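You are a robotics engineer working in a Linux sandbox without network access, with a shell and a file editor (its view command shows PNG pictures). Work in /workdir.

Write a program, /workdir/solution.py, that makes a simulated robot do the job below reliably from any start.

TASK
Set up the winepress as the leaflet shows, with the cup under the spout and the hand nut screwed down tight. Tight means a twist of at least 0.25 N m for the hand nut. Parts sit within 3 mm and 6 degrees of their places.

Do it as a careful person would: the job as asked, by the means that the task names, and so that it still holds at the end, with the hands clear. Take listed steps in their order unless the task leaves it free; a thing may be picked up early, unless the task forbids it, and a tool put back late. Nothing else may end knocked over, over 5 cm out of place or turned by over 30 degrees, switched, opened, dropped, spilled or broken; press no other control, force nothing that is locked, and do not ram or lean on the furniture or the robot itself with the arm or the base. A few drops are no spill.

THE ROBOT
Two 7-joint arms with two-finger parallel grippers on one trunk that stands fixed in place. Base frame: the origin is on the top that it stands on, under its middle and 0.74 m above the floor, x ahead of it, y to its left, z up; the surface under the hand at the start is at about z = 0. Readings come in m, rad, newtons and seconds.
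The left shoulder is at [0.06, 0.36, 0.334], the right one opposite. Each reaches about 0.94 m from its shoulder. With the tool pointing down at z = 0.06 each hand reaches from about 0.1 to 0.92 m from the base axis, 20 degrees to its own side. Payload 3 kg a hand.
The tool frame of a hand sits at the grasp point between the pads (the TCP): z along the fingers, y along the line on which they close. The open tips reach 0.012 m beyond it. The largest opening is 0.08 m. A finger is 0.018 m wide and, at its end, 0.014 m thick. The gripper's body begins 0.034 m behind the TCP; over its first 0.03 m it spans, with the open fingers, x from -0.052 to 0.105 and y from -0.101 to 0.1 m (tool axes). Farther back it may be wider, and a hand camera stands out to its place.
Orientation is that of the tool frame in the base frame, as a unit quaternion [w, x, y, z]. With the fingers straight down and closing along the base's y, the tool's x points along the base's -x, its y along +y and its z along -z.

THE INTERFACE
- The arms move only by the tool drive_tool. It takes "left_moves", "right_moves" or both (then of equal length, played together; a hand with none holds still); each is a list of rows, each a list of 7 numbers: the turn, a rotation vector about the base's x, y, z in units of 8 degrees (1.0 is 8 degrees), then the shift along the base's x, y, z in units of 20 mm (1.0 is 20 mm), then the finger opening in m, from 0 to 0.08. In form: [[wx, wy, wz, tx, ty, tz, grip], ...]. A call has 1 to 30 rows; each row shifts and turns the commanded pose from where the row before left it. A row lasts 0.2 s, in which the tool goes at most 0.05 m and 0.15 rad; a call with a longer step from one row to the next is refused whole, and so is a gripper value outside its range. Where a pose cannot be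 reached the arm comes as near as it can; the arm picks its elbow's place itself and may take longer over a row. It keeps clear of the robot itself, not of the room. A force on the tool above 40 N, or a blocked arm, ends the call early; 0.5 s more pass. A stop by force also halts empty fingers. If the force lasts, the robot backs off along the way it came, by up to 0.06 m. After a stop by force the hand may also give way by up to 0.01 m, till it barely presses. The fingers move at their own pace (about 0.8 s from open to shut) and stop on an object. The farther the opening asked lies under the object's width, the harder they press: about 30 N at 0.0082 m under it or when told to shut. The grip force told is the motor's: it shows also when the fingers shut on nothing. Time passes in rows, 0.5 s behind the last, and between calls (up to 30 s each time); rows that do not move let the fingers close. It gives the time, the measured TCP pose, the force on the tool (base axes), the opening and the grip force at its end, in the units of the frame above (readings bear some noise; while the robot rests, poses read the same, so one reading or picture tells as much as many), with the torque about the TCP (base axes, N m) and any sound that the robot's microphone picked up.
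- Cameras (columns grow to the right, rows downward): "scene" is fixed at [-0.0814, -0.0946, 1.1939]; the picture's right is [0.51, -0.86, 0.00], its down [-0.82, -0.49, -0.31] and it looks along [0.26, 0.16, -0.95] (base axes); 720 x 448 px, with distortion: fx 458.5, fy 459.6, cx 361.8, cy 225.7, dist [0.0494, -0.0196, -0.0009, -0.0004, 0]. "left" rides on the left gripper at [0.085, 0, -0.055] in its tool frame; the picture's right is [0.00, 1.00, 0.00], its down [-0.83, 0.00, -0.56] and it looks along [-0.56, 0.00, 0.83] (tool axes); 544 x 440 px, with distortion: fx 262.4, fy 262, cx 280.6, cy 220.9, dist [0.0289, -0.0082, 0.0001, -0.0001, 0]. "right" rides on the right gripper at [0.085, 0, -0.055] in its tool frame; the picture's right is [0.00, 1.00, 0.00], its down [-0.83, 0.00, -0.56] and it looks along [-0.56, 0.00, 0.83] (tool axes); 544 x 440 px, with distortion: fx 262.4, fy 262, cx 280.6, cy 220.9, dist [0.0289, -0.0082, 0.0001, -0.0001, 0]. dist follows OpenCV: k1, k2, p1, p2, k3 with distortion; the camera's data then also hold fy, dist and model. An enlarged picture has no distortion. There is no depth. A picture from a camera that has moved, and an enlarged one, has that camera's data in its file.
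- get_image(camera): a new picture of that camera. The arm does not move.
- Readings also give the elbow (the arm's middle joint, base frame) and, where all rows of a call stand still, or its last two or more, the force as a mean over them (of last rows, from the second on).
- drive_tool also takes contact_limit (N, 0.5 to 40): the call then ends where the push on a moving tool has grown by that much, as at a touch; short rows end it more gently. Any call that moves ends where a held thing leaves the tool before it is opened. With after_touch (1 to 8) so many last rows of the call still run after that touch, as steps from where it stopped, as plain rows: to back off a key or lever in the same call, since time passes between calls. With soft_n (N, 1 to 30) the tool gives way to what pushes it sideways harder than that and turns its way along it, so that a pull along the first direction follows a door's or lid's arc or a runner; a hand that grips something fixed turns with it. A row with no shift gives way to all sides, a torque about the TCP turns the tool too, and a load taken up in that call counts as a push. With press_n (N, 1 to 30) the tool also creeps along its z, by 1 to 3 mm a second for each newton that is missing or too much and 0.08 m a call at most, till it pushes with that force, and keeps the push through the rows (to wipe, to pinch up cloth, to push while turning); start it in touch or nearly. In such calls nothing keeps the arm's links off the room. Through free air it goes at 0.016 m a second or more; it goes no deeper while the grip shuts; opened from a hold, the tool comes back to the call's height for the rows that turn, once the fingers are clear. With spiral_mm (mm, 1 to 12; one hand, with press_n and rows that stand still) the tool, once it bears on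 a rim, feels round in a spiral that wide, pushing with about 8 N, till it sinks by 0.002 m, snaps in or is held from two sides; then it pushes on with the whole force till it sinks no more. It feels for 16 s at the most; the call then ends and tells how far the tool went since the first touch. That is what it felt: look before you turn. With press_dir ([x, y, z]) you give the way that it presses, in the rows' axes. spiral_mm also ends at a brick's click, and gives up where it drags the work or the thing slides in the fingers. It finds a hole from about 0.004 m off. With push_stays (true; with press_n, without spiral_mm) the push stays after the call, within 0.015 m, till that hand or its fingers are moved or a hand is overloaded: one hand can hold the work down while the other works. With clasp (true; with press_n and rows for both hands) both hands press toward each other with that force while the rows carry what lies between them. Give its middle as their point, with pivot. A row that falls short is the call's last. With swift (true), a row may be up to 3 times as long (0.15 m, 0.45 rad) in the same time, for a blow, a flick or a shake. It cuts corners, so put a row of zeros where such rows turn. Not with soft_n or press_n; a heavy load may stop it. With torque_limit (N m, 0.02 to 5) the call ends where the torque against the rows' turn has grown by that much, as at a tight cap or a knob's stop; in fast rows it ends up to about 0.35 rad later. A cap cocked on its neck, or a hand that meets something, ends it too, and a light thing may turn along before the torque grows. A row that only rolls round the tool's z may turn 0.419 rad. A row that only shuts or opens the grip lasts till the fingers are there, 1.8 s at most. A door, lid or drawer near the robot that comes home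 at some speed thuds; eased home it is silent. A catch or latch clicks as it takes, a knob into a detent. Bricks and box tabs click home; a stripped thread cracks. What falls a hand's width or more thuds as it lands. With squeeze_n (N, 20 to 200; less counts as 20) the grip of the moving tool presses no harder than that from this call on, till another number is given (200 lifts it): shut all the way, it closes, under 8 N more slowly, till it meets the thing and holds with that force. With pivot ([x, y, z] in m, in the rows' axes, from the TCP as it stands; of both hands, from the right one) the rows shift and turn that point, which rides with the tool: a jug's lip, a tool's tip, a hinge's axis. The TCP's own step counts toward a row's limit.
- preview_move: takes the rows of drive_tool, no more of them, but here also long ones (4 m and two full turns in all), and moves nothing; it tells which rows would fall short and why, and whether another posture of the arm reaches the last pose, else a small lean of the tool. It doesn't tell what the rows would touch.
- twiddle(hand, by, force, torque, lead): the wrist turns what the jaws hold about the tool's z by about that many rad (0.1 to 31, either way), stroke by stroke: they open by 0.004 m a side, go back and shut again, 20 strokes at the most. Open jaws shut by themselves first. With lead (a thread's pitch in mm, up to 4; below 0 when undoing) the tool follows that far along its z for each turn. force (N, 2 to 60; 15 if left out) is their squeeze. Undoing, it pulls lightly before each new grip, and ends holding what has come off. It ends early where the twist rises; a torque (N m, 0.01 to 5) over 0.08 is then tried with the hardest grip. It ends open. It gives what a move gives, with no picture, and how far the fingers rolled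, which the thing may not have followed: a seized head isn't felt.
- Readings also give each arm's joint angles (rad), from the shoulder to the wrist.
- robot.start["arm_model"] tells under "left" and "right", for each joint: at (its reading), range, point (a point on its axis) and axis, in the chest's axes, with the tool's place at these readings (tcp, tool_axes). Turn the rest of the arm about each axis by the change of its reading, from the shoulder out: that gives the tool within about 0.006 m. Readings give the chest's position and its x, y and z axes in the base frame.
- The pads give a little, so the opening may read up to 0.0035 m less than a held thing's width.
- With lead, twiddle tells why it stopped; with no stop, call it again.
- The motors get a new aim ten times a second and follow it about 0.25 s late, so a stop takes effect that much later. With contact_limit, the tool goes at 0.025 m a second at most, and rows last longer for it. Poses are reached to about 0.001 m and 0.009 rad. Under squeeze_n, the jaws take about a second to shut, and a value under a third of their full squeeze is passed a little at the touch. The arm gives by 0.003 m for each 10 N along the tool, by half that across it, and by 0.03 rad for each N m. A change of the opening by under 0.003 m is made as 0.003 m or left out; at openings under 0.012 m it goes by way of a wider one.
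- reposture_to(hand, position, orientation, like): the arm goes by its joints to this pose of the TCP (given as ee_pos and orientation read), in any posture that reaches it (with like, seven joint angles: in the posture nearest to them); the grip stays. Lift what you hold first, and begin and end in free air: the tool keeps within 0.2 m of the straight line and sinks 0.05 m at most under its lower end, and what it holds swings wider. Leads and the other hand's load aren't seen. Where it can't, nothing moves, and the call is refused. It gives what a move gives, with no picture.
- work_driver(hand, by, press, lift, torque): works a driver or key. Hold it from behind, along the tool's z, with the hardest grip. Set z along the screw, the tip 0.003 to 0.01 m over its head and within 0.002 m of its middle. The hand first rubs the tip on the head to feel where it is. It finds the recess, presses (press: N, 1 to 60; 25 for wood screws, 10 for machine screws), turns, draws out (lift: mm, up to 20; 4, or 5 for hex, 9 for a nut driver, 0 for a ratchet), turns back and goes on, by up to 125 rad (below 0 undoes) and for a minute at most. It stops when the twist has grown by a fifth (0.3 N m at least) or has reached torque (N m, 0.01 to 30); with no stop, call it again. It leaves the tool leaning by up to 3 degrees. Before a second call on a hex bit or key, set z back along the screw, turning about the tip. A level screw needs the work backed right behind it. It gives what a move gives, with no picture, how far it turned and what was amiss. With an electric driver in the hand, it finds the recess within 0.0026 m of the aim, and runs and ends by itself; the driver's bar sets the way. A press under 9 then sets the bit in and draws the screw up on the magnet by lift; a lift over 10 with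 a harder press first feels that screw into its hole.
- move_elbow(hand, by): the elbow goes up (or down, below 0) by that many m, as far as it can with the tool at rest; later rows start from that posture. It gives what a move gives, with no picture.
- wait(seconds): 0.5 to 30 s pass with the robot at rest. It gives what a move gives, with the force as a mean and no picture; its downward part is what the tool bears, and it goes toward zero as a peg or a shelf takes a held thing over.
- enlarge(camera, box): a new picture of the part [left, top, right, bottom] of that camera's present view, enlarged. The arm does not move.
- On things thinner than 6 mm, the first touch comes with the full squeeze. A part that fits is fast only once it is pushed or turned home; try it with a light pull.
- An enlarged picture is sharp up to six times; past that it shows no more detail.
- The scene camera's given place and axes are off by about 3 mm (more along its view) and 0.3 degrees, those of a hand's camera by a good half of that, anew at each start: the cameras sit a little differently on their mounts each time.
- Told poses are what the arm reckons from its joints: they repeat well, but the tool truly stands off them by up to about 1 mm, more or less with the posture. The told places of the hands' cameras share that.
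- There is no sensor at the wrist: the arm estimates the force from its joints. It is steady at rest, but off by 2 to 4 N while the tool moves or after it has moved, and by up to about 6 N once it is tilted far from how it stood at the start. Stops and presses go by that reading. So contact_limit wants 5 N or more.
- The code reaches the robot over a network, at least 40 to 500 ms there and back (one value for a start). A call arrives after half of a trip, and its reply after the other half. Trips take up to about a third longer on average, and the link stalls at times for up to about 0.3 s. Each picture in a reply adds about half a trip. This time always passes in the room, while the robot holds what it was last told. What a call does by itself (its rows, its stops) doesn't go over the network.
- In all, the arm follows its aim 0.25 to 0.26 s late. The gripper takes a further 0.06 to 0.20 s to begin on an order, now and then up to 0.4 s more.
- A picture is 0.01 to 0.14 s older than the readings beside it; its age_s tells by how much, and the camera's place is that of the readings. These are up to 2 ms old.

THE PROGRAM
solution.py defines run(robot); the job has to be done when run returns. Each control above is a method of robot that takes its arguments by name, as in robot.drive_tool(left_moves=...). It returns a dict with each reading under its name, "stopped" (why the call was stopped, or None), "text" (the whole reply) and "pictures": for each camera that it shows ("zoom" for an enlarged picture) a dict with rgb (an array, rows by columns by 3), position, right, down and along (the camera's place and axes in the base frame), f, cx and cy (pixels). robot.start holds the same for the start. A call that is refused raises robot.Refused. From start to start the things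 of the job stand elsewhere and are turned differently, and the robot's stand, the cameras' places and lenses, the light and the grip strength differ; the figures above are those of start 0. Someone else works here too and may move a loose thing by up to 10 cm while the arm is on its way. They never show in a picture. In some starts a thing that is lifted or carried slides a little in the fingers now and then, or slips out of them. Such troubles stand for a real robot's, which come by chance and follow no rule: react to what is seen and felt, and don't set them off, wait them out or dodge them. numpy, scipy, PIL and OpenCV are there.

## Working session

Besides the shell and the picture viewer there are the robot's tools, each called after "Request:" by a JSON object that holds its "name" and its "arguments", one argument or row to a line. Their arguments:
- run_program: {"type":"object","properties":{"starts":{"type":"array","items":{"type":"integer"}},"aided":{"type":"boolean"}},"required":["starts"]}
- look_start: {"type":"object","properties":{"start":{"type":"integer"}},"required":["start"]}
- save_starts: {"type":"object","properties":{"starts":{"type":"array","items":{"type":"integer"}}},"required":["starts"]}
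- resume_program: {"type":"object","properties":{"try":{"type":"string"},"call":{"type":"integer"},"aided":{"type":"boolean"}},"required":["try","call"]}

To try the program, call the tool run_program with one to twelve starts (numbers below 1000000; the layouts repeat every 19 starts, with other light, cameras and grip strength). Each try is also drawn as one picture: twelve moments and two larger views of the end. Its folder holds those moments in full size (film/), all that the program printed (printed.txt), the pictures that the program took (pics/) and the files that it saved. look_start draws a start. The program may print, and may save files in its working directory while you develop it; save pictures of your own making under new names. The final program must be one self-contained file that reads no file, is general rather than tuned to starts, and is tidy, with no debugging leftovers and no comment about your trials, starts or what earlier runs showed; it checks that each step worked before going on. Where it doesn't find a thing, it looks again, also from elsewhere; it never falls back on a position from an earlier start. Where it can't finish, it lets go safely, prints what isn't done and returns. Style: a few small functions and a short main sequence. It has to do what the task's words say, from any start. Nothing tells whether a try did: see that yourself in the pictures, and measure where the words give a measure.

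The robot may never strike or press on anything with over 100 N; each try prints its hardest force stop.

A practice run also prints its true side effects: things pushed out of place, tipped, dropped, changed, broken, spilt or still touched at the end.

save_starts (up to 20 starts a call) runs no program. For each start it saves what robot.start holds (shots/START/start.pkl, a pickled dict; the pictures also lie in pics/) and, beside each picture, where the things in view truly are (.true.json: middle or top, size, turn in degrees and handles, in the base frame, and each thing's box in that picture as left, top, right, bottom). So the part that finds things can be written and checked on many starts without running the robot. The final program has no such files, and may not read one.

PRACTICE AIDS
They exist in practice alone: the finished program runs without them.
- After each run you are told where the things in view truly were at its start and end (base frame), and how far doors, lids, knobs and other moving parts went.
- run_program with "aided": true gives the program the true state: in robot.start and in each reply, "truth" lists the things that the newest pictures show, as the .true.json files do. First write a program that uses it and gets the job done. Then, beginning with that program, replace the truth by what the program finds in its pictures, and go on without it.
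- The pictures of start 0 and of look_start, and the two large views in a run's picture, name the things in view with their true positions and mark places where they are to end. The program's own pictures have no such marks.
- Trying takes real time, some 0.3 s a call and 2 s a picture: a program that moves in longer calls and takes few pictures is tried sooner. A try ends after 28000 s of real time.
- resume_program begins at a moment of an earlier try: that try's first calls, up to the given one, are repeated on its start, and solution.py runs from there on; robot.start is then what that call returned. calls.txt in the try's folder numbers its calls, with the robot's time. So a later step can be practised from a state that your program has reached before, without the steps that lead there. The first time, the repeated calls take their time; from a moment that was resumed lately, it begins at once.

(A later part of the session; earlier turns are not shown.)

Request:
{"name": "run_program", "arguments": {
  "starts": [148,149,150,151,152,153,154,155,156,157,158,164]
}}

```text
start 148: the program ran to its end; ended at 692 s after 379 calls; force stops 0; side effects: none; picture: runs/039_start148/film.png
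truly, at the start (base frame, m): half board middle [0.141, 0.043, 0.015], turned 21.0 degrees; notched block middle [0.307, -0.422, 0.013], turned -53.0 degrees; notched block middle [0.44, -0.495, 0.013], turned -165.0 degrees; half board middle [0.354, 0.061, 0.015], turned 149.0 degrees; notched block middle [0.202, -0.197, 0.013], turned -149.0 degrees; notched block middle [0.174, -0.479, 0.013], turned -107.0 degrees; pressure plate middle [0.525, 0.04, 0.011], turned -90.0 degrees; thick washer middle [0.53, 0.131, 0.012], turned -91.0 degrees; enamel cup middle [0.626, -0.32, 0.02], turned 2.0 degrees; hand nut middle [0.384, 0.183, 0.012], turned -84.0 degrees; leaflet middle [0.695, 0.122, 0.133], turned -94.0 degrees; peg rest middle [0.53, 0.131, 0.007], turned -91.0 degrees
truly, at the end (base frame, m): half board middle [0.36, -0.15, 0.155], turned 90.0 degrees; notched block middle [0.366, -0.15, 0.185], turned 90.0 degrees; notched block middle [0.396, -0.179, 0.167], turned -179.0 degrees; half board middle [0.43, -0.148, 0.155], turned -90.0 degrees; notched block middle [0.395, -0.119, 0.167], turned 0.0 degrees; notched block middle [0.426, -0.15, 0.185], turned 90.0 degrees; pressure plate middle [0.395, -0.15, 0.208], turned -134.0 degrees; thick washer middle [0.395, -0.15, 0.222], turned 121.0 degrees; enamel cup middle [0.395, -0.296, 0.032], turned -2.0 degrees; hand nut middle [0.395, -0.15, 0.238], turned 105.0 degrees

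start 149: the program ran to its end; ended at 775 s after 420 calls; force stops 0; side effects: none; picture: runs/039_start149/film.png
truly, at the start (base frame, m): half board middle [0.103, 0.193, 0.015], turned -164.0 degrees; notched block middle [0.415, -0.27, 0.013], turned -143.0 degrees; notched block middle [0.4, -0.412, 0.013], turned -68.0 degrees; half board middle [0.327, 0.284, 0.015], turned -117.0 degrees; notched block middle [0.303, -0.34, 0.013], turned -93.0 degrees; notched block middle [0.58, -0.116, 0.013], turned 169.0 degrees; pressure plate middle [0.619, 0.037, 0.011], turned 83.0 degrees; thick washer middle [0.463, 0.406, 0.012], turned -66.0 degrees; enamel cup middle [0.511, -0.274, 0.02], turned 89.0 degrees; hand nut middle [0.363, 0.472, 0.012], turned 129.0 degrees; leaflet middle [0.685, 0.36, 0.133], turned -87.0 degrees
truly, at the end (base frame, m): half board middle [0.43, 0.05, 0.155], turned -90.0 degrees; notched block middle [0.395, 0.08, 0.167], turned 0.0 degrees; notched block middle [0.365, 0.05, 0.185], turned 90.0 degrees; half board middle [0.361, 0.05, 0.155], turned 90.0 degrees; notched block middle [0.425, 0.05, 0.185], turned 90.0 degrees; notched block middle [0.395, 0.02, 0.167], turned -180.0 degrees; pressure plate middle [0.395, 0.05, 0.208], turned 69.0 degrees; thick washer middle [0.395, 0.05, 0.222], turned 144.0 degrees; enamel cup middle [0.396, -0.096, 0.032], turned 4.0 degrees; hand nut middle [0.395, 0.05, 0.238], turned 63.0 degrees
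half boards: the half board is no longer where it was
half boards: the half board slipped in the left hand and fell

start 150: the program ran to its end; ended at 805 s after 417 calls; force stops 0; side effects: none; picture: runs/039_start150/film.png
truly, at the start (base frame, m): half board middle [0.288, 0.33, 0.015], turned -125.0 degrees; notched block middle [0.58, -0.023, 0.013], turned -47.0 degrees; notched block middle [0.429, -0.246, 0.013], turned -153.0 degrees; half board middle [0.41, 0.333, 0.015], turned -83.0 degrees; notched block middle [0.261, -0.354, 0.013], turned -168.0 degrees; notched block middle [0.218, -0.145, 0.013], turned 98.0 degrees; pressure plate middle [0.514, 0.225, 0.011], turned 88.0 degrees; thick washer middle [0.515, 0.342, 0.012], turned -95.0 degrees; enamel cup middle [0.538, -0.223, 0.02], turned 71.0 degrees; hand nut middle [0.303, 0.458, 0.012], turned 130.0 degrees; leaflet middle [0.693, 0.426, 0.133], turned -85.0 degrees
truly, at the end (base frame, m): half board middle [0.359, 0.051, 0.155], turned 90.0 degrees; notched block middle [0.365, 0.05, 0.185], turned -90.0 degrees; notched block middle [0.425, 0.05, 0.185], turned -90.0 degrees; half board middle [0.431, 0.05, 0.155], turned -90.0 degrees; notched block middle [0.395, 0.021, 0.167], turned -180.0 degrees; notched block middle [0.395, 0.081, 0.167], turned -180.0 degrees; pressure plate middle [0.395, 0.05, 0.208], turned 12.0 degrees; thick washer middle [0.395, 0.051, 0.222], turned -154.0 degrees; enamel cup middle [0.395, -0.097, 0.032], turned -49.0 degrees; hand nut middle [0.395, 0.05, 0.238], turned 62.0 degrees
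lower blocks: the block slipped in the left hand and fell
lower blocks: the block is no longer where it was

start 151: the program ran to its end; ended at 665 s after 367 calls; force stops 0; side effects: none; picture: runs/039_start151/film.png
truly, at the start (base frame, m): half board middle [0.129, 0.126, 0.015], turned 151.0 degrees; notched block middle [0.212, -0.255, 0.013], turned -157.0 degrees; notched block middle [0.283, -0.498, 0.013], turned 98.0 degrees; half board middle [0.337, 0.208, 0.015], turned -56.0 degrees; notched block middle [0.432, -0.427, 0.013], turned -169.0 degrees; notched block middle [0.59, -0.301, 0.013], turned 30.0 degrees; pressure plate middle [0.632, -0.027, 0.011], turned 55.0 degrees; thick washer middle [0.465, 0.273, 0.012], turned -125.0 degrees; enamel cup middle [0.433, -0.339, 0.02], turned 175.0 degrees
truly, at the end (base frame, m): half board middle [0.359, -0.051, 0.155], turned 90.0 degrees; notched block middle [0.365, -0.049, 0.185], turned 90.0 degrees; notched block middle [0.425, -0.05, 0.185], turned -90.0 degrees; half board middle [0.429, -0.051, 0.155], turned -90.0 degrees; notched block middle [0.395, -0.02, 0.167], turned 0.0 degrees; notched block middle [0.395, -0.08, 0.167], turned 0.0 degrees; pressure plate middle [0.395, -0.049, 0.208], turned 51.0 degrees; thick washer middle [0.394, -0.049, 0.222], turned -46.0 degrees; enamel cup middle [0.395, -0.197, 0.032], turned 59.0 degrees; hand nut middle [0.395, -0.05, 0.238], turned -178.0 degrees

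start 152: the program ran to its end; ended at 727 s after 372 calls; force stops 0; side effects: none; picture: runs/039_start152/film.png
truly, at the start (base frame, m): half board middle [0.229, 0.327, 0.015], turned 161.0 degrees; notched block middle [0.237, -0.387, 0.013], turned 15.0 degrees; notched block middle [0.174, -0.176, 0.013], turned -133.0 degrees; half board middle [0.395, 0.409, 0.015], turned -84.0 degrees; notched block middle [0.186, -0.008, 0.013], turned -121.0 degrees; notched block middle [0.313, -0.257, 0.013], turned -47.0 degrees; pressure plate middle [0.501, 0.234, 0.011], turned -69.0 degrees; thick washer middle [0.505, 0.411, 0.012], turned -87.0 degrees; enamel cup middle [0.642, 0.068, 0.02], turned 127.0 degrees; hand nut middle [0.183, 0.176, 0.012], turned -128.0 degrees; leaflet middle [0.694, 0.404, 0.133], turned -86.0 degrees; peg rest middle [0.505, 0.411, 0.007], turned -87.0 degrees
truly, at the end (base frame, m): half board middle [0.43, 0.05, 0.155], turned -90.0 degrees; notched block middle [0.365, 0.051, 0.185], turned -90.0 degrees; notched block middle [0.396, 0.08, 0.167], turned 0.0 degrees; half board middle [0.36, 0.05, 0.155], turned 89.0 degrees; notched block middle [0.425, 0.05, 0.185], turned -90.0 degrees; notched block middle [0.395, 0.02, 0.167], turned 0.0 degrees; pressure plate middle [0.394, 0.05, 0.208], turned -62.0 degrees; thick washer middle [0.395, 0.05, 0.222], turned -146.0 degrees; enamel cup middle [0.395, -0.097, 0.032], turned 136.0 degrees; hand nut middle [0.395, 0.05, 0.238], turned 113.0 degrees

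start 153: the program ran to its end; ended at 741 s after 404 calls; force stops 0; side effects: none; picture: runs/039_start153/film.png
truly, at the start (base frame, m): half board middle [0.182, 0.037, 0.015], turned -97.0 degrees; notched block middle [0.312, -0.408, 0.013], turned -162.0 degrees; notched block middle [0.213, -0.184, 0.013], turned -61.0 degrees; half board middle [0.33, 0.336, 0.015], turned 113.0 degrees; notched block middle [0.616, -0.059, 0.013], turned 24.0 degrees; notched block middle [0.629, -0.194, 0.013], turned -62.0 degrees; pressure plate middle [0.632, 0.037, 0.011], turned 178.0 degrees; thick washer middle [0.487, 0.253, 0.012], turned -73.0 degrees; enamel cup middle [0.524, -0.304, 0.02], turned 173.0 degrees; hand nut middle [0.142, 0.181, 0.012], turned 160.0 degrees; leaflet middle [0.696, 0.315, 0.133], turned -88.0 degrees
truly, at the end (base frame, m): half board middle [0.361, 0.05, 0.155], turned 90.0 degrees; notched block middle [0.365, 0.05, 0.185], turned -90.0 degrees; notched block middle [0.426, 0.05, 0.185], turned 90.0 degrees; half board middle [0.431, 0.05, 0.155], turned -91.0 degrees; notched block middle [0.396, 0.02, 0.167], turned 0.0 degrees; notched block middle [0.395, 0.08, 0.167], turned 179.0 degrees; pressure plate middle [0.395, 0.051, 0.208], turned -55.0 degrees; thick washer middle [0.395, 0.05, 0.222], turned 161.0 degrees; enamel cup middle [0.396, -0.097, 0.032], turned 35.0 degrees; hand nut middle [0.395, 0.05, 0.238], turned -65.0 degrees
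lower blocks: the fingers did not close on the block

start 154: the program ran to its end; ended at 694 s after 377 calls; force stops 0; side effects: none; picture: runs/039_start154/film.png
truly, at the start (base frame, m): half board middle [0.151, 0.161, 0.015], turned 175.0 degrees; notched block middle [0.191, -0.348, 0.013], turned 151.0 degrees; notched block middle [0.4, -0.218, 0.013], turned 44.0 degrees; half board middle [0.355, 0.531, 0.015], turned 151.0 degrees; notched block middle [0.173, -0.167, 0.013], turned 111.0 degrees; notched block middle [0.487, -0.383, 0.013], turned 59.0 degrees; pressure plate middle [0.421, 0.252, 0.011], turned -156.0 degrees; thick washer middle [0.464, 0.417, 0.012], turned -97.0 degrees; enamel cup middle [0.627, -0.038, 0.02], turned -131.0 degrees; hand nut middle [0.377, 0.406, 0.012], turned -113.0 degrees; leaflet middle [0.668, 0.317, 0.133], turned -88.0 degrees
truly, at the end (base frame, m): half board middle [0.431, 0.05, 0.155], turned -90.0 degrees; notched block middle [0.425, 0.05, 0.185], turned -90.0 degrees; notched block middle [0.366, 0.05, 0.185], turned 90.0 degrees; half board middle [0.36, 0.05, 0.155], turned 89.0 degrees; notched block middle [0.395, 0.08, 0.167], turned -180.0 degrees; notched block middle [0.395, 0.02, 0.167], turned 0.0 degrees; pressure plate middle [0.395, 0.05, 0.208], turned 155.0 degrees; thick washer middle [0.395, 0.05, 0.222], turned -145.0 degrees; enamel cup middle [0.395, -0.097, 0.032], turned -128.0 degrees; hand nut middle [0.395, 0.05, 0.238], turned 172.0 degrees

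start 155: the program ran to its end; ended at 754 s after 381 calls; force stops 0; side effects: none; picture: runs/039_start155/film.png
truly, at the start (base frame, m): half board middle [0.362, 0.403, 0.015], turned -38.0 degrees; notched block middle [0.301, -0.526, 0.013], turned -4.0 degrees; half board middle [0.611, -0.093, 0.015], turned -149.0 degrees; notched block middle [0.193, -0.097, 0.013], turned 151.0 degrees; notched block middle [0.375, -0.332, 0.013], turned -91.0 degrees; pressure plate middle [0.375, 0.184, 0.011], turned 64.0 degrees; thick washer middle [0.487, 0.186, 0.012], turned -70.0 degrees; enamel cup middle [0.231, -0.227, 0.02], turned -5.0 degrees; hand nut middle [0.244, 0.075, 0.012], turned -166.0 degrees; leaflet middle [0.67, 0.245, 0.133], turned -85.0 degrees; peg rest middle [0.487, 0.186, 0.007], turned -70.0 degrees
truly, at the end (base frame, m): half board middle [0.431, -0.05, 0.155], turned -90.0 degrees; notched block middle [0.365, -0.05, 0.185], turned -90.0 degrees; notched block middle [0.395, -0.08, 0.167], turned 0.0 degrees; half board middle [0.36, -0.05, 0.155], turned 90.0 degrees; notched block middle [0.395, -0.021, 0.167], turned -180.0 degrees; notched block middle [0.425, -0.05, 0.185], turned -90.0 degrees; pressure plate middle [0.395, -0.049, 0.208], turned 109.0 degrees; thick washer middle [0.395, -0.05, 0.222], turned -44.0 degrees; enamel cup middle [0.395, -0.197, 0.032], turned -68.0 degrees; hand nut middle [0.395, -0.05, 0.238], turned 172.0 degrees

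start 156: the program ran to its end; ended at 729 s after 387 calls; force stops 0; side effects: none; picture: runs/039_start156/film.png
truly, at the start (base frame, m): half board middle [0.159, 0.178, 0.015], turned -73.0 degrees; notched block middle [0.217, 0.067, 0.013], turned -13.0 degrees; notched block middle [0.291, -0.279, 0.013], turned -92.0 degrees; half board middle [0.334, 0.548, 0.015], turned 125.0 degrees; notched block middle [0.336, -0.152, 0.013], turned -118.0 degrees; notched block middle [0.465, -0.23, 0.013], turned 108.0 degrees; pressure plate middle [0.582, 0.156, 0.011], turned -11.0 degrees; thick washer middle [0.495, 0.453, 0.012], turned -78.0 degrees; enamel cup middle [0.637, -0.15, 0.02], turned 122.0 degrees; hand nut middle [0.21, 0.442, 0.012], turned -143.0 degrees; leaflet middle [0.683, 0.468, 0.133], turned -93.0 degrees
truly, at the end (base frame, m): half board middle [0.431, 0.151, 0.155], turned -90.0 degrees; notched block middle [0.395, 0.18, 0.167], turned 0.0 degrees; notched block middle [0.426, 0.15, 0.185], turned 90.0 degrees; half board middle [0.36, 0.149, 0.155], turned 90.0 degrees; notched block middle [0.366, 0.151, 0.185], turned -90.0 degrees; notched block middle [0.395, 0.12, 0.167], turned 180.0 degrees; pressure plate middle [0.395, 0.149, 0.208], turned 84.0 degrees; thick washer middle [0.396, 0.149, 0.222], turned 180.0 degrees; enamel cup middle [0.395, 0.003, 0.032], turned -168.0 degrees; hand nut middle [0.395, 0.15, 0.238], turned -56.0 degrees

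start 157: the program ran to its end; ended at 651 s after 361 calls; force stops 0; side effects: none; picture: runs/039_start157/film.png
truly, at the start (base frame, m): half board middle [0.387, 0.395, 0.015], turned 150.0 degrees; notched block middle [0.129, 0.125, 0.013], turned -83.0 degrees; notched block middle [0.33, -0.341, 0.013], turned 66.0 degrees; half board middle [0.485, 0.222, 0.015], turned -165.0 degrees; notched block middle [0.074, -0.123, 0.013], turned -30.0 degrees; notched block middle [0.199, -0.23, 0.013], turned 54.0 degrees; pressure plate middle [0.418, -0.127, 0.011], turned 107.0 degrees; thick washer middle [0.584, 0.155, 0.012], turned -166.0 degrees; enamel cup middle [0.328, -0.219, 0.02], turned -168.0 degrees; hand nut middle [0.698, 0.278, 0.012], turned 22.0 degrees
truly, at the end (base frame, m): half board middle [0.34, 0.013, 0.155], turned -135.0 degrees; notched block middle [0.336, 0.06, 0.167], turned -45.0 degrees; notched block middle [0.294, 0.06, 0.185], turned -135.0 degrees; half board middle [0.29, 0.065, 0.155], turned 45.0 degrees; notched block middle [0.336, 0.017, 0.185], turned 45.0 degrees; notched block middle [0.293, 0.018, 0.167], turned -45.0 degrees; pressure plate middle [0.315, 0.039, 0.208], turned 59.0 degrees; thick washer middle [0.316, 0.039, 0.222], turned -164.0 degrees; enamel cup middle [0.211, -0.066, 0.032], turned 70.0 degrees; hand nut middle [0.315, 0.039, 0.238], turned 75.0 degrees

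start 158: the program ran to its end; ended at 839 s after 425 calls; force stops 0; side effects: none; picture: runs/039_start158/film.png
truly, at the start (base frame, m): half board middle [0.195, 0.288, 0.015], turned -73.0 degrees; notched block middle [0.177, -0.029, 0.013], turned -114.0 degrees; half board middle [0.361, 0.28, 0.015], turned -69.0 degrees; notched block middle [0.557, -0.009, 0.013], turned -97.0 degrees; notched block middle [0.532, -0.279, 0.013], turned -135.0 degrees; pressure plate middle [0.528, 0.245, 0.011], turned -90.0 degrees; thick washer middle [0.548, 0.335, 0.012], turned -90.0 degrees; enamel cup middle [0.619, -0.161, 0.02], turned -20.0 degrees; hand nut middle [0.374, 0.528, 0.012], turned 58.0 degrees; leaflet middle [0.707, 0.319, 0.133], turned -91.0 degrees; peg rest middle [0.548, 0.335, 0.007], turned -90.0 degrees
truly, at the end (base frame, m): half board middle [0.43, 0.05, 0.155], turned -90.0 degrees; notched block middle [0.365, 0.05, 0.185], turned -90.0 degrees; notched block middle [0.395, 0.019, 0.167], turned 0.0 degrees; half board middle [0.36, 0.049, 0.155], turned 90.0 degrees; notched block middle [0.425, 0.05, 0.185], turned -90.0 degrees; notched block middle [0.396, 0.079, 0.167], turned 0.0 degrees; pressure plate middle [0.395, 0.049, 0.208], turned 79.0 degrees; thick washer middle [0.395, 0.05, 0.222], turned 172.0 degrees; enamel cup middle [0.395, -0.097, 0.032], turned -164.0 degrees; hand nut middle [0.395, 0.05, 0.238], turned 1.0 degrees
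half boards: reposture_to was refused: it found no way there; nothing moved
half boards: reposture_to was refused: it found no way there; nothing moved

start 164: the program ran to its end; ended at 993 s after 620 calls; force stops 0; side effects: none; picture: runs/039_start164/film.png
truly, at the start (base frame, m): half board middle [0.181, 0.273, 0.015], turned 173.0 degrees; notched block middle [0.182, 0.097, 0.013], turned 92.0 degrees; notched block middle [0.239, -0.013, 0.013], turned -106.0 degrees; half board middle [0.359, 0.455, 0.015], turned -84.0 degrees; notched block middle [0.403, -0.122, 0.013], turned -131.0 degrees; pressure plate middle [0.486, 0.583, 0.011], turned 136.0 degrees; thick washer middle [0.457, 0.395, 0.012], turned -102.0 degrees; enamel cup middle [0.186, -0.142, 0.02], turned 0.0 degrees; hand nut middle [0.139, 0.498, 0.012], turned 68.0 degrees; leaflet middle [0.673, 0.406, 0.133], turned -94.0 degrees; peg rest middle [0.457, 0.395, 0.007], turned -102.0 degrees
truly, at the end (base frame, m): half board middle [0.43, 0.149, 0.155], turned -91.0 degrees; notched block middle [0.425, 0.15, 0.185], turned 90.0 degrees; notched block middle [0.395, 0.12, 0.167], turned 0.0 degrees; half board middle [0.361, 0.15, 0.155], turned 90.0 degrees; notched block middle [0.395, 0.179, 0.167], turned 180.0 degrees; notched block middle [0.365, 0.149, 0.185], turned -90.0 degrees; pressure plate middle [0.44, -0.098, 0.011], turned 178.0 degrees; thick washer middle [0.452, 0.25, 0.016], turned -11.0 degrees; enamel cup middle [0.394, 0.004, 0.032], turned -70.0 degrees; hand nut middle [0.139, 0.498, 0.012], turned 68.0 degrees
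washer: the washer slipped in the left hand and fell
washer: the washer is no longer where it was
washer: out of reach
Not done: washer, hand nut, tightening (no washer was found)
```

```bash
cd /workdir && grep -n "do_step washer" -A400 runs/039_start164/log.txt | grep -v -e "look_at" -e reposture | sed -e 's/  */ /g' -e 's/ q \[[^]]*\]//' | cut -c1-150 | awk 'NR<=130'
```

```text
453: 300 447.6 > do_step washer
454- 300 447.6 > fetch washer
455- 300 447.6 > pick left 1.99
458- 303 452.9 . l drive_tool [0. 0. 0.] g60 [ 460.4 395.4 83.4 -180. -0.1 -3.6] w59.6 F [ 0.9 0.6 -0.4] 
459- 305 454.1 fit straddle WASHER 0.26 [ 451.1 393.9 -0. -0. 0. -176.5] moved [-0.6 0.2 -0. ] 
460- 305 454.1 fit straddle WASHER 0.99 [ 458. 393.3 8.6 0. -0. -177.1] moved [ 6.9 -0.6 8.6] 
461- 307 456.3 . l drive_tool [ -2.9 -0.6 -17.3] g60 [458.1 393. 66.4 180. 0. -3.4] w59.6 F [-0.1 0.2 0.6] 
462- 309 459.2 . l drive_tool [ -0.1 0.3 -44.8] g60 [ 458.6 393.6 22.2 -180. -0.1 -3.5] w59.6 F [-0.1 1.5 1. ] 
463- 310 460.5 . l drive_tool [0. 0. 0.] g0 [458.5 393.6 22.3 180. 0. -3.4] w34.4 F [0.1 2.1 1.4] 
464- 311 463.8 . l drive_tool [-0.5 -0.3 59.3] g0 [457.4 393.3 80.6 180. 0. -3.4] w34.4 F [-1. 0.9 -0.3] 
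468- 312 463.8 load [ -0.2 0.1 13.7 180. 0. -179.9] 
469- 312 463.8 > place washer left 2.00
472- 315 472.6 ! place the washer slipped in the left hand and fell
473- 315 472.6 > recover
475- 317 476.1 > scan left
477- 320 479.2 > scan left
480- 324 485.4 > scan right
483- 328 491.8 > scan left
487- 333 500.5 > scan right
490- 337 507.7 > scan right
492- 340 511.8 > scan right
497- 346 522.0 > scan left
499- 349 526.8 > scan left
501- 352 533.6 > scan left
503- 355 536.5 > scan left
506- 359 546.3 > scan right
509- 363 556.1 > scan left
512- 367 564.0 > scan right
514- 370 567.4 > scan right
516- 373 574.5 > scan right
520- 378 583.5 > scan left
522- 381 590.4 > scan left
533- 400 620.3 > is_filled washer
538- 406 627.5 fit check_seat WASHER 0.41 [394.2 150.6 219. 0. -0. -90. ] moved [-1.7 0. -0.2] 
539- 406 627.5 fit check_seat WASHER 0.45 [ 394.3 150.8 219.3 0. -0. -101.9] moved [-2.3 -0.5 -0. ] 
540- 406 627.5 fit check_seat WASHER 0.86 [ 395. 150.8 212. 0. -0. -103.9] moved [ 0.7 0.1 -7.3] 
541- 406 627.5 > take_off
542- 406 627.5 > pick left 1.88
547- 411 638.0 . l drive_tool [0. 0. 0.] g48 [ 395.6 150.9 297. -179.9 0.1 116. ] w47.9 F [ 0.2 -0.4 0.8] 
548- 413 639.1 fit straddle WASHER 0.16 [394.3 157.4 214.3 0. -0. -60. ] moved [-0.6 -0.5 0. ] 
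549- 413 639.1 fit straddle WASHER 0.00 [395.9 148.4 198.3 0. -0. -64.4] moved [ 1.5 -9. -16. ] 
550- 413 639.1 fit straddle WASHER 0.92 [395.5 148.7 201.7 -1.3 -4.7 -61.6] moved [ 1.1 -8.4 -12.6] 
551- 413 639.1 fit straddle WASHER 0.31 [390.9 153.7 213.9 -12.9 18.2 -58.5] moved [-2.1 -4.4 -1. ] 
552- 413 639.1 fit straddle WASHER 0.31 [392.1 151.4 213.2 -18.2 -0.9 -46.8] moved [-1.3 -5.4 -1.6] 
553- 413 639.1 fit straddle WASHER 0.56 [394.3 149.4 208.4 -7.9 -12.3 -55.9] moved [ 0.1 -7.3 -6.3] 
554- 413 639.1 fit straddle WASHER 0.81 [394. 150.5 204.3 -2.2 -0. -67.7] moved [ -0.1 -7. -10.3] 
555- 413 639.1 fit straddle WASHER 0.36 [392.7 151.9 208.1 -5.8 3.4 -75.7] moved [-1.1 -5.8 -6.6] 
556- 413 639.1 fit straddle WASHER 0.34 [390.2 154.9 214. -9.3 7.2 -72.4] moved [-3.3 -2.9 -0.7] 
557- 415 642.0 . l drive_tool [ -1.5 4.8 -29.5] g48 [ 394.8 153.6 267.5 -177.8 -0.1 116. ] w47.9 F [0.9 0.3 0.3] 
558- 417 644.8 . l drive_tool [ -1.6 0. -44.6] g48 [ 393.3 153.8 223.6 -178.1 -0.3 116.2] w47.9 F [0.3 1.3 1.5] 
559- 418 646.4 . l drive_tool [0. 0. 0.] g0 [ 393.3 153.8 223.8 -178.1 -0.2 116.2] w35.9 F [0.1 1.5 1.7] 
560- 419 648.7 . l drive_tool [-0.1 -0.2 33.1] g0 [ 393.4 153.2 256.6 -177.6 -0.2 116.3] w35.9 F [ 1.3 1.5 -3.8] 
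561- 420 650.9 . l drive_tool [-0.2 0.4 32.3] g0 [ 392.5 154.4 288.8 -177.9 -0.1 116. ] w35.9 F [ 0.2 -0.4 -3.2] 
568- 421 650.9 load [ -5.9 0.2 11.9 -179.3 0.7 -180. ] 
569- 421 650.9 > set_down left
578- 425 659.7 load [ -5.9 0.2 11.9 -179.3 0.7 -180. ] 
579- 426 663.2 . l drive_tool [ -1.1 1.2 -40. ] g0 [ 442.7 -105.1 32. -179.2 -0.8 -60.1] w35.9 F [-0.1 -0.1 -2.4] 
580- 427 664.5 . l drive_tool [ 0.2 0.1 -20.5] g0 [ 442.2 -105.2 25.7 -179.4 -0.6 -60.1] w35.9 F [-0.2 0.5 -0.7] STOP stopped in row 2 (left hand): th
581- 428 665.5 . l drive_tool [ 0.7 0.2 -14.2] g0 [ 442.6 -105.5 25.2 -179.3 -0.7 -60.1] w35.9 F [-0.2 0.6 -1.8] STOP stopped in row 2 (left hand): th
582- 429 666.6 . l drive_tool [0. 0. 0.] g48 [ 442.7 -105.6 26.3 -179.4 -0.7 -60.1] w47.9 F [0.2 0.6 1.5] 
583- 430 670.5 . l drive_tool [-1.1 0.4 70. ] g48 [ 441.8 -104.6 95.3 -179.3 -0.7 -60.1] w47.9 F [0.8 1.4 0.8] 
584- 430 670.5 > inspect
585- 430 670.5 > is_filled upper blocks
591- 437 681.9 fit check_seat BLOCK 0.81 [424.4 150.1 171.6 0.3 0.2 -90.2] moved [ 0.1 0.2 -0.5] 
592- 437 681.9 > is_filled upper blocks
595- 441 689.1 fit check_seat BLOCK 0.78 [365.2 149.9 171.4 0.2 0.1 -90. ] moved [ 0.1 -0. -0.6] 
596- 441 689.1 fit check_seat BLOCK 0.77 [365. 149.7 171.9 -0. 0. -90.1] moved [-0. -0.2 -0.1] 
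597- 441 689.1 fit check_seat BLOCK 0.80 [365.2 149.9 171.3 -0. 0. -90. ] moved [ 0.1 0.2 -0.6] 
598- 441 689.1 fit check_seat BLOCK 0.78 [365.4 150.2 170.8 0.3 0.6 -89.9] moved [ 0.3 0.4 -1.1] 
599- 441 689.1 fit check_seat BLOCK 0.53 [363.8 147.4 175.1 -1.2 -1.2 -89.7] moved [ 0.2 -0. -1.6] 
600- 441 689.1 fit check_seat BLOCK 0.67 [364.4 149.9 171.2 -1.8 0.1 -89.9] moved [ 0.9 2.2 -5.6] 
601- 441 689.1 fit check_seat BLOCK 0.48 [363.5 141.2 184.5 10.1 -17.1 -93.4] moved [-1.3 -0.4 1.9] 
602- 441 689.1 fit check_seat BLOCK 0.49 [362.5 139. 190.7 10. -9.2 -92. ] moved [-3.6 -6.5 13.6] 
603- 441 689.1 fit check_seat BLOCK 0.36 [366.9 148.8 180. 16.3 3.9 -92.1] moved [-0.7 0.4 2.7] 
604- 441 689.1 fit check_seat BLOCK 0.41 [363.6 150.6 184.4 10.4 19.7 -86.8] moved [-1.2 0.7 1.6] 
605- 441 689.1 > fetch washer
606- 441 689.1 > pick right 2.00
609- 444 694.9 . r drive_tool [0. 0. 0.] g60 [ 440.1 -100.3 83.1 -179.9 -0.2 -100. ] w59.6 F [0.3 0.2 0.9] 
610- 446 696.0 fit straddle WASHER 0.28 [443.4 -85.8 -0. 0. 0. 79.2] moved [-0.2 1.6 -0. ] 
611- 446 696.0 fit straddle WASHER 0.34 [441.9 -93.8 8.5 0. 0. 81. ] moved [-1.5 -7.9 8.5] 
612- 446 696.0 fit straddle WASHER 0.29 [442.7 -88.9 2.9 -4.9 -2. 82.5] moved [-1. -3.2 2.9] 
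613- 446 696.0 fit straddle WASHER 0.27 [440.6 -89. 2.9 11.6 -5.3 76.5] moved [-1.5 0.2 -2.6] 
614- 446 696.0 fit straddle WASHER 0.34 [442.3 -92.5 6.8 -3.2 12.9 82.6] moved [-0.5 -2. 1.3] 
615- 446 696.0 fit straddle WASHER 0.37 [442.6 -91.2 5.4 -5.8 10.9 82. ] moved [-0.3 -0.9 -0.1] 
616- 446 696.0 fit straddle WASHER 0.29 [442.6 -90.2 4.2 -5.3 -0.3 82.5] moved [-0.4 -0.5 -1.2] 
617- 446 696.0 fit straddle WASHER 0.27 [443.2 -90.8 8. -9.8 -9.7 76.5] moved [-0.2 -1.5 2.5] 
618- 446 696.0 fit straddle WASHER 0.40 [441.9 -93.4 8.2 0. -3.2 80.4] moved [-0.8 -4. 2.8] 
619- 446 696.0 ! pick the washer is no longer where it was
620- 446 696.0 ! fetch the washer is no longer where it was
621- 446 696.0 > recover
624- 449 701.7 > scan right
627- 453 708.5 > scan left
630- 457 714.7 > scan right
633- 461 721.0 > scan left
637- 466 729.8 > scan right
640- 470 736.9 > scan right
642- 473 741.0 > scan right
647- 479 751.2 > scan left
649- 482 756.0 > scan left
653- 487 765.8 > scan right
654- 489 765.8 fit book WASHER 0.92 [447.2 256.8 0. -0. 0. -5. ] moved [ 0.2 -0.4 0. ] 
655- 489 765.8 fit on_top WASHER 1.00 [452.1 250.7 12.1 0. 0. -3.9] moved [-0. -0.6 0. ] 
656- 489 765.8 > fetch washer
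657- 489 765.8 > shift_part
658- 489 765.8 > drag
659- 489 765.8 ! drag out of reach
660- 489 765.8 ! shift_part out of reach
661- 489 765.8 ! fetch out of reach
662- 489 765.8 > recover
665- 492 785.2 > scan left
667- 495 788.2 > scan left
670- 499 793.9 > scan right
673- 503 800.2 > scan left
677- 508 809.1 > scan right
680- 512 816.2 > scan right
682- 515 820.3 > scan right
687- 521 829.7 > scan left
689- 524 833.9 > scan left
691- 527 841.2 > scan left
693- 530 844.0 > scan left
696- 534 853.8 > scan right
699- 538 863.6 > scan left
702- 542 871.4 > scan right
704- 545 874.9 > scan right
706- 548 881.8 > scan right
710- 553 890.9 > scan left
712- 556 897.8 > scan left
723- 576 926.3 fit book WASHER 0.54 [392.2 -13.6 12. 0. -0. -7.3] moved [-0.2 0.9 0. ] 
724- 576 926.3 fit book WASHER 0.39 [390.3 -14.4 15.1 0. -0. -7. ] moved [-1.9 -0.8 3.1] 
725- 576 926.3 fit book WASHER 0.44 [393.2 -12.6 17. 14.3 -9. -9.1] moved [0.3 0.2 4.8] 
```

View /workdir/runs/039_start164/film.png

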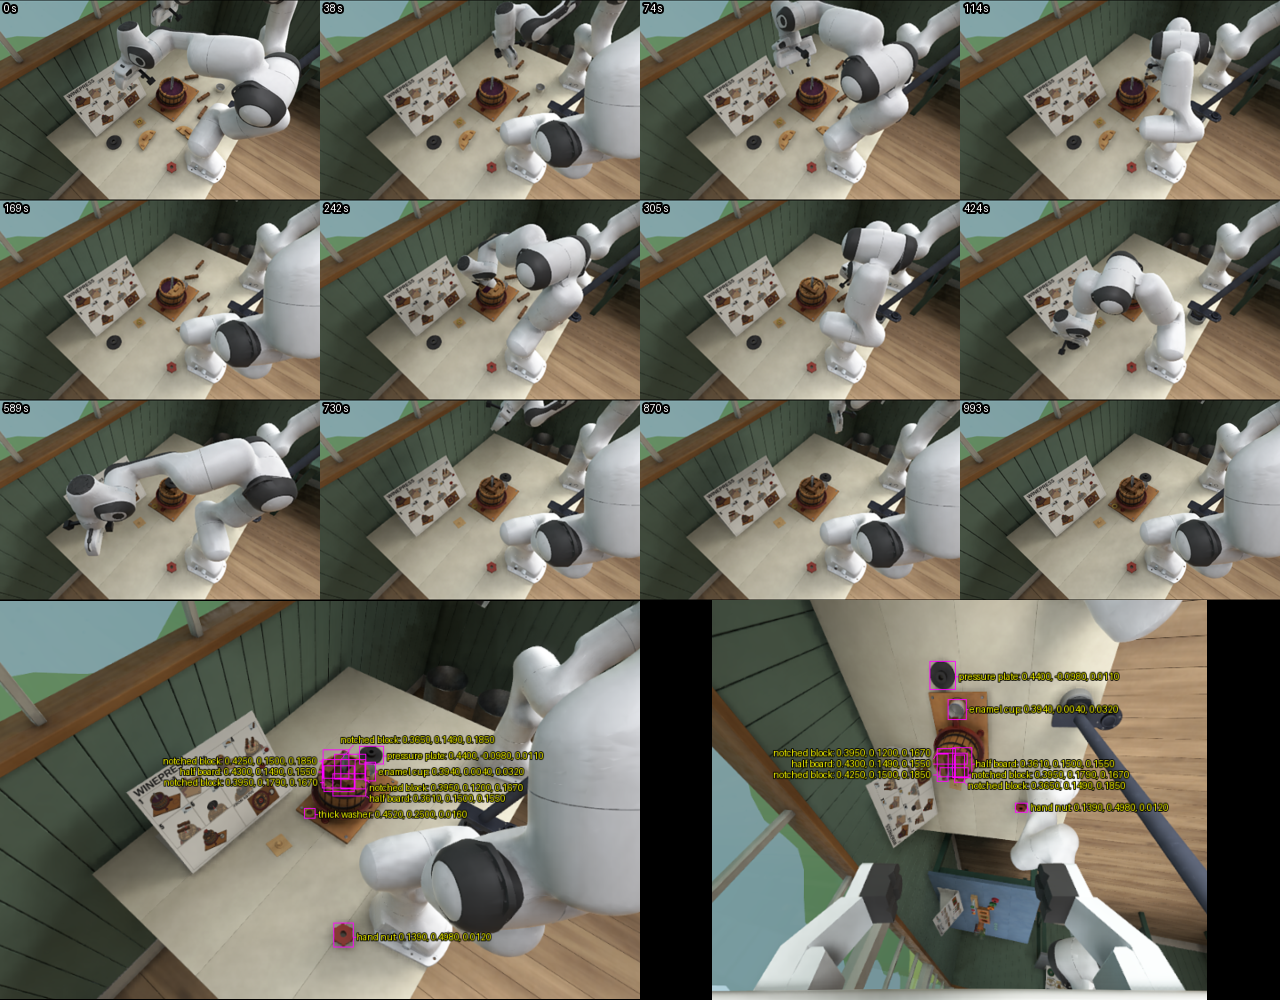

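```bash
cd /workdir && cat src/b_vis.py src/c_find.py
```

```text
# ---------------------------------------------------------------- pictures

TABLE_TINT = np.array([5.0, 0.06, 0.17])
TABLE_COLOUR = (-0.1, -0.01, 0.01), (0.6, 0.05, 0.05)
WALL_COLOUR = (-0.6, -0.23, 0.07), (0.8, 0.07, 0.15)
POMACE_COLOUR = (-1.2, 0.5, -0.6), (0.6, 0.3, 0.25)


@dataclass(eq=False)
class Thing:
    shape: Shape
    pose: np.ndarray
    score: float = 1.0

    @property
    def middle(self):
        return apply(self.pose, self.shape.middle)

    def distance(self, points):
        return self.shape.distance(apply(inverse(self.pose), points))

    def hides(self, eye, points, margin=0.5 * MM):
        back = inverse(self.pose)
        return self.shape.hides(apply(back, eye), apply(back, points), margin)


def turned(thing, turn, shift=0):
    """The thing's pose after a turn about its middle, and a shift."""
    return frame(thing.middle + shift, turn) @ frame(-thing.middle) @ thing.pose


def gradient(image, blur):
    """Slopes along the rows and columns, per length of the blur."""
    smooth = cv2.GaussianBlur(image, (0, 0), blur)
    return [cv2.Sobel(smooth, cv2.CV_32F, *way, scale=blur / 8) for way in ((1, 0), (0, 1))]


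def camera_pose(data):
    pose = np.eye(4)
    pose[:3] = np.transpose([data[key] for key in ("right", "down", "along", "position")])
    return pose


class Picture:
    """An undistorted picture, the camera's pose, and the things known to block its view."""

    def __init__(self, data, pose, blockers=()):
        self.data, self.pose, self.eye, self.blockers = data, pose, pose[:3, 3], list(blockers)
        self.focus, self.centre = data["f"], np.array([data["cx"], data["cy"]])
        self.rgb = np.asarray(data["rgb"], np.float32)
        self.size = np.array(self.rgb.shape[1::-1])

    def relative_to(self, origin):
        """The same picture, with all places told in that frame."""
        back = inverse(origin)
        return Picture(self.data, back @ self.pose, [Thing(each.shape, back @ each.pose) for each in self.blockers])

    def project(self, points):
        local = (points - self.eye) @ self.pose[:3, :3]
        return self.centre + self.focus * local[..., :2] / np.maximum(local[..., 2:], 1e-4)

    def covers(self, pixels, border=3):
        return ((pixels >= border) & (pixels < self.size - 1 - border)).all(-1)

    def pixels_per_metre(self, point):
        return self.focus / ((point - self.eye) @ self.pose[:3, 2])

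    def shows(self, points, others=()):
        seen = self.covers(self.project(points))
        for thing in [*self.blockers, *others]:
            seen[seen] = ~thing.hides(self.eye, points[seen])
        return seen

    def has_good_view(self, thing, others=(), share=0.95):
        line_of_sight = self.eye - thing.middle
        return (np.linalg.norm(line_of_sight) < 0.8 and unit(line_of_sight)[2] > 0.45
                and self.shows(apply(thing.pose, thing.shape.corners) + 2 * MM * UP, others).mean() >= share)

    def edges_of(self, thing, others=()):
        """The thing's edge points in view (in its own frame), and their normals in the picture."""
        local, along = thing.shape.outline(apply(inverse(thing.pose), self.eye))
        points = apply(thing.pose, local)
        run = self.project(apply(thing.pose, local + 0.1 * MM * along)) - self.project(points)
        seen = self.shows(points, others)
        return local[seen], unit(run[seen])[:, ::-1] * (1, -1)

    def slopes(self, thing, grain=0.0):
        """The colours' slopes along the rows and columns, fit for finding the thing to within the grain.

        A blue rim is made to count as one edge, along its middle.
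        """
        scale = np.clip(self.pixels_per_metre(thing.middle), 0, 12 / MM)
        blur, rim = max(1.0, 0.6 * grain * scale), thing.shape.rim * scale
        colours = np.sqrt(self.rgb + 10)
        if not rim:
            return gradient(colours, blur)
        blue = cv2.GaussianBlur(colours[..., 2] - colours[..., 0], (0, 0), max(0.5, rim / 8))
        band = cv2.morphologyEx(blue, cv2.MORPH_TOPHAT, np.ones((2 * int(rim) + 3,) * 2))
        blur = 0.7 * max(blur, rim / 3)
        bends = gradient(np.dstack(gradient(band, blur)), blur)
        crest = bends[0][..., :1] + bends[1][..., 1:] < 0
        beside = cv2.dilate(cv2.GaussianBlur(band, (0, 0), blur), np.ones((2 * int(3 * blur) + 1,) * 2)) < 0.4
        return [np.dstack([24 * bend * crest, slope * beside[..., None]])
                for bend, slope in zip(bends, gradient(colours, blur))]

    def mask(self, things):
        mask = np.zeros(self.rgb.shape[:2], np.uint8)
        for thing in things:
            for solid in thing.shape.solids:
                points = apply(thing.pose, solid)
                points = points[(points - self.eye) @ self.pose[:3, 2] > 0.01]
                if len(points) > 2:
                    cv2.fillConvexPoly(mask, cv2.convexHull(self.project(points).round().astype(np.int32)), 1)
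        return mask

    @cached_property
    def tints(self):
        """Brightness, red over green and green over blue, each against the table's own."""
        red, green, blue = np.log(cv2.GaussianBlur(self.rgb, (0, 0), 0.7) + 3).transpose(2, 0, 1)
        tints = np.dstack([green, red - green, green - blue])
        beige = (np.abs(tints - TABLE_TINT) < (0.7, 0.09, 0.1)).all(-1)
        return tints - (np.median(tints[beige], axis=0) if beige.mean() > 0.03 else TABLE_TINT)

    def likeness(self, colour):
        usual, spread = colour
        return np.exp(-0.5 * (np.square((self.tints - usual) / spread).sum(-1) / 2) ** 2).astype(np.float32)


def sample(image, pixels):
    pixels = pixels.astype(np.float32)
    return cv2.remap(image, pixels[..., 0], pixels[..., 1], cv2.INTER_LINEAR, borderMode=cv2.BORDER_REPLICATE)


def edge_strength(slopes, pixels, normals):
    """How clearly an edge runs through the pixels, square to the normals; from 0 to 1."""
    sx, sy = (sample(slope, pixels) for slope in slopes)
    nx, ny = normals[:, None, :1], normals[:, None, 1:]
    across, aslant = (np.linalg.norm(part, axis=-1) for part in (sx * nx + sy * ny, sx * ny - sy * nx))
    strength = np.maximum(across - aslant, 0)
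    return strength / (strength + 0.25)


def search(picture, thing, reach, yaws=(0,), others=(), grain=1.5 * MM):
    """The level shift and turn of the thing at which its edges meet the picture's best."""
    slopes = picture.slopes(thing, grain)
    steps = np.arange(-round(reach / grain), round(reach / grain) + 1) * grain
    shifts = np.array([(x, y, 0) for x, y in product(steps, steps) if np.hypot(x, y) <= reach + grain / 2])
    best = Thing(thing.shape, thing.pose, 0.0)
    for yaw in yaws:
        pose = turned(thing, yaw * UP)
        local, normals = picture.edges_of(Thing(thing.shape, pose), others)
        if len(local) < 20:
            continue
        thin = slice(None, None, len(local) // 250 + 1)
        pixels = picture.project(apply(pose, local[thin])[:, None] + shifts)
        scores = (edge_strength(slopes, pixels, normals[thin]) * picture.covers(pixels)).mean(0)
        if scores.max() > best.score:
            best = Thing(thing.shape, shifted(pose, shifts[scores.argmax()]), scores.max())
    return best


def nearest_edges(slopes, pixels, normals, spread):
    """For each point, the distance along its normal to a near and clear edge, and how clear that is."""
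    steps = np.arange(-np.ceil(2.5 * spread), np.ceil(2.5 * spread) + 1)
    profile = edge_strength(slopes, pixels[:, None] + steps[:, None] * normals[:, None], normals)
    before, peak, after = profile[:, :-2], profile[:, 1:-1], profile[:, 2:]
    merit = peak * ((peak >= before) & (peak > after)) * np.exp(-0.5 * (steps[1:-1] / spread) ** 2)
    at = np.arange(len(pixels)), merit.argmax(1)
    fraction = 0.5 * (before - after)[at] / np.minimum((before + after - 2 * peak)[at], -1e-6)
    return steps[1:-1][at[1]] + np.clip(fraction, -0.5, 0.5), peak[at] * (merit[at] > 0)


def fit(picture, thing, slack, others=(), reach=2 * MM):
    """Refines a pose on the picture's edges.

    slack tells how far it may well be off: along the base's x, y, z, then about them.
    The score is the share of the thing's edges that the picture bears out; less if those all run one way.
    """
    slopes, scale = picture.slopes(thing), picture.pixels_per_metre(thing.middle)
    change, stiffness, pose = np.zeros(6), np.diag(1 / np.square(slack)), thing.pose
    fine = max(1.5, thing.shape.rim * scale / 2)
    for i, spread in enumerate(np.geomspace(np.clip(reach * scale, 2, 30), fine, 8).tolist() + [fine] * 2):
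        if i % 4 == 0:
            local, normals = picture.edges_of(Thing(thing.shape, pose), others)
            if len(local) < 20:
                return Thing(thing.shape, pose, 0.0)
        points = apply(pose, local)
        pixels = picture.project(points)
        miss, clear = nearest_edges(slopes, pixels, normals, spread)
        pull = np.stack([((picture.project(points + 1e-5 * axis) - pixels) * normals).sum(1) / 1e-5
                         for axis in np.eye(3)], axis=1)
        effect = np.c_[pull, np.cross(points - apply(pose, thing.shape.middle), pull)]
        step = np.zeros(6)
        for _ in range(4):
            weight = (clear / spread / (1 + ((miss - effect @ step) / (0.6 * spread)) ** 2)) ** 2 * 200 / len(miss)
            step = np.linalg.solve(effect.T * weight @ effect + stiffness,
                                   effect.T @ (weight * miss) - stiffness @ change)
        change += step
        pose = turned(thing, change[3:], change[:3])
    met = (np.abs(miss) < max(fine, 0.35 * MM * scale)) & (clear > 0.25)
    weakest = eigh(normals.T * met @ normals, normals.T @ normals + 1e-6 * np.eye(2), eigvals_only=True)[0]
    return Thing(thing.shape, pose, min(met.mean(), weakest + 0.3))


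# ---------------------------------------------------------------- finding things

STANDING = [30 * MM, 30 * MM, 0.3 * MM, 0.1 * DEG, 0.1 * DEG, 20 * DEG]
RAISED = [30 * MM, 30 * MM, 10 * MM, 0.1 * DEG, 0.1 * DEG, 20 * DEG]
LEANING = [30 * MM, 30 * MM, 10 * MM, 15 * DEG, 15 * DEG, 20 * DEG]
TILTS = [(0, 0, 0), *unit(circle(1, 0, count=7)[1:]) * 18 * DEG]
GRID = np.stack(np.meshgrid(np.arange(-0.2, 1.1, 0.004), np.arange(-0.9, 0.9, 0.004), indexing="ij"), -1)


def from_above(picture, image, z):
    """The image's values on GRID at that height; zero where the picture does not reach."""
    pixels = picture.project(np.dstack([GRID, np.full(GRID.shape[:2], z)]))
    return sample(image, pixels) * picture.covers(pixels)


def peaks(values, width, least):
    """The places on GRID where the smoothed values peak, the highest first."""
    smooth = cv2.GaussianBlur(values.astype(np.float32), (0, 0), width / 0.004)
    found = (smooth > least) & (smooth == ndimage.maximum_filter(smooth, 11))
    return GRID[found][np.argsort(-smooth[found])]


def find_wall(pictures):
    """A frame on the table's far edge, where the green wall begins, with x into the wall."""
    green, border, rise = [], [], []
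    for picture in pictures:
        wall = cv2.GaussianBlur(from_above(picture, picture.likeness(WALL_COLOUR), 0), (0, 0), 1.5)
        table = ndimage.binary_dilation(from_above(picture, picture.likeness(TABLE_COLOUR), 0) > 0.2, iterations=5)
        slope = np.dstack(np.gradient(wall))
        steep = table & (np.linalg.norm(slope, axis=-1) > 0.03)
        green.append(GRID[wall > 0.6]), border.append(GRID[steep]), rise.append(slope[steep])
    green, border, rise = (np.concatenate(each) for each in (green, border, rise))
    bounds, best = np.arange(0.3, 1.3, 0.004), (15, None)
    for yaw in np.arange(-80, 80, 0.5) * DEG:
        way = np.array([np.cos(yaw), np.sin(yaw)])
        edge = np.histogram(border @ way, bounds, weights=(rise @ way) * (unit(rise) @ way > 0.9))[0]
        merit = np.convolve(edge, (1, 2, 1), "same") - 0.01 * np.searchsorted(np.sort(green @ way), bounds[1:] - 0.02)
        if merit.max() > best[0]:
            best = merit.max(), flat(yaw=yaw) @ flat(x=bounds[merit.argmax()])
    return best[1]


def find_press(picture):
    for spot in peaks(from_above(picture, picture.likeness(POMACE_COLOUR), 0.14), 0.04, 0.25)[:1]:
        basket = search(picture, Thing(PRESS, flat(*spot)), 0.04, np.arange(0, 18, 3) * DEG, grain=3 * MM)
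        basket = fit(picture, basket, STANDING, reach=3 * MM)
        return clearest(fit(picture, Thing(PRESS, basket.pose @ flat(yaw=stave * 18 * DEG)), STANDING)
                        for stave in range(20))
    return Thing(PRESS, flat(), 0.0)


def find_leaflet(picture, wall, others):
    """It stands along the wall. The score counts edges out of view as missing."""
    best = Thing(LEAFLET, flat(), 0.0)
    for along in np.arange(-1.1, 1.1, 0.08):
        guess = Thing(LEAFLET, wall @ flat(-0.14, along, 0, -90 * DEG))
        if len(picture.edges_of(guess, others)[0]) > 60:
            found = fit(picture, search(picture, guess, 0.06, np.arange(-9, 10, 3) * DEG, others, 6 * MM),
                        STANDING, others, 6 * MM)
            found.score *= len(picture.edges_of(found, others)[0]) / len(LEAFLET.outline(np.array([0, -1, 1]))[0])
            best = clearest([best, found])
    return Thing(LEAFLET_BULK, best.pose, best.score)


def clearest(things):
    return max(things, key=lambda thing: thing.score)


def refit(picture, thing, reach, swing=0.0, others=()):
    """Finds a standing thing again, within that reach and swing of where it is thought to be."""
    yaws = np.linspace(-swing, swing, 2 * round(swing / (5 * DEG)) + 1)
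    return fit(picture, search(picture, thing, reach, yaws, others, max(1.5 * MM, reach / 10)), STANDING, others)


def lowest(thing):
    return apply(thing.pose, thing.shape.corners)[:, 2].min()


def held_above(picture, thing, floor):
    """The thing, drawn along the line of sight as far as it reaches below the floor; no score if it is far off that."""
    sight, low = picture.eye - thing.middle, lowest(thing) - floor
    pose = shifted(thing.pose, sight * max(0, -low) / sight[2])
    return Thing(thing.shape, pose, thing.score * (-8 * MM < low < 0.02))


def on_top(picture, thing, others):
    """The thing; or, if it seems sunk into the press, refitted where its line of sight comes out of that."""
    sight, skin = picture.eye - thing.middle, apply(thing.pose, thing.shape.skin)
    shifts = np.arange(21)[:, None] * MM * sight / sight[2]
    room = next(other for other in others if other.shape is PRESS).distance(skin + shifts[:, None]).min(1)
    if room[0] > -3.5 * MM or room.max() < -0.5 * MM:
        return thing
    return fit(picture, Thing(thing.shape, shifted(thing.pose, shifts[np.argmax(room >= -0.5 * MM)])), STANDING, others)


def by_its_rim(picture, cup):
    """The cup's outline is the same from both ends; the blue rim tells which end faces the camera.

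    The ring printed on the press has much the same outline, but bare wood inside.
    """
    band = np.array([circle(*ring) for ring in product(np.arange(27, 30.5, 0.5), (37.6, 38.8, 40))])
    near, far = sorted((cup.pose, cup.pose @ frame(2 * CUP.middle, (np.pi, 0, 0))),
                       key=lambda pose: np.linalg.norm(apply(pose, band).mean((0, 1)) - picture.eye))
    blue = sample(picture.tints[..., 1:].sum(-1), picture.project(apply(near, band))).min(0) < -0.3
    wooden = sample(picture.tints[..., 1], picture.project(apply(near, band * (0.6, 0.6, 1)))) > 0.2
    return Thing(CUP, near if blue.mean() > 0.3 else far, cup.score * (wooden.mean() < 0.35))


def locate(picture, guesses, reach, swing, others):
    """The best refit of the guesses, for a part that may also lie on top of something or lean on it."""
    level = [on_top(picture, refit(picture, guess, reach, swing, others), others) for guess in guesses]
    found, floor = clearest(level), max(0, lowest(guesses[0]) - 5 * MM)
    for (slack, tilt), part in product([(RAISED, (0, 0, 0)), *((LEANING, tilt) for tilt in TILTS)], level):
        if found.score < 0.85:
            guess = held_above(picture, Thing(part.shape, turned(part, tilt)), floor)
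            freer = held_above(picture, fit(picture, guess, slack, others, 5 * MM), floor)
            if freer.score > max(found.score + 0.08, 0.7):
                found = freer
    return by_its_rim(picture, found) if found.shape is CUP else found


def tinted_spots(picture, kind, known):
    """The spots on the open table that have the kind's colour."""
    table = cv2.erode((picture.likeness(TABLE_COLOUR) > 0.5).astype(np.uint8), np.ones((7, 7)))
    if table.any():
        cv2.fillConvexPoly(table, cv2.convexHull(cv2.findNonZero(table)), 1)
    free = table > cv2.dilate(picture.mask([*picture.blockers, *known]), np.ones((5, 5)))
    return peaks(from_above(picture, picture.likeness(kind.colour) * free, 0.015), 0.3 * kind.shape.radius, 0.15)[:8]


def candidates(picture, kind, known, spot, reach):
    """A pose for each way in which a part of that kind may be resting within reach of the spot."""
    found = [fit(picture, search(picture, guess, reach, stance.yaws, known, 2.5 * MM), STANDING, known, 3 * MM)
             for stance in kind.stances
             if picture.has_good_view(guess := Thing(kind.shape, flat(*spot) @ stance.pose), known, 0.5)]
    return [guess for guess in found if guess.score > 0.45]
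```

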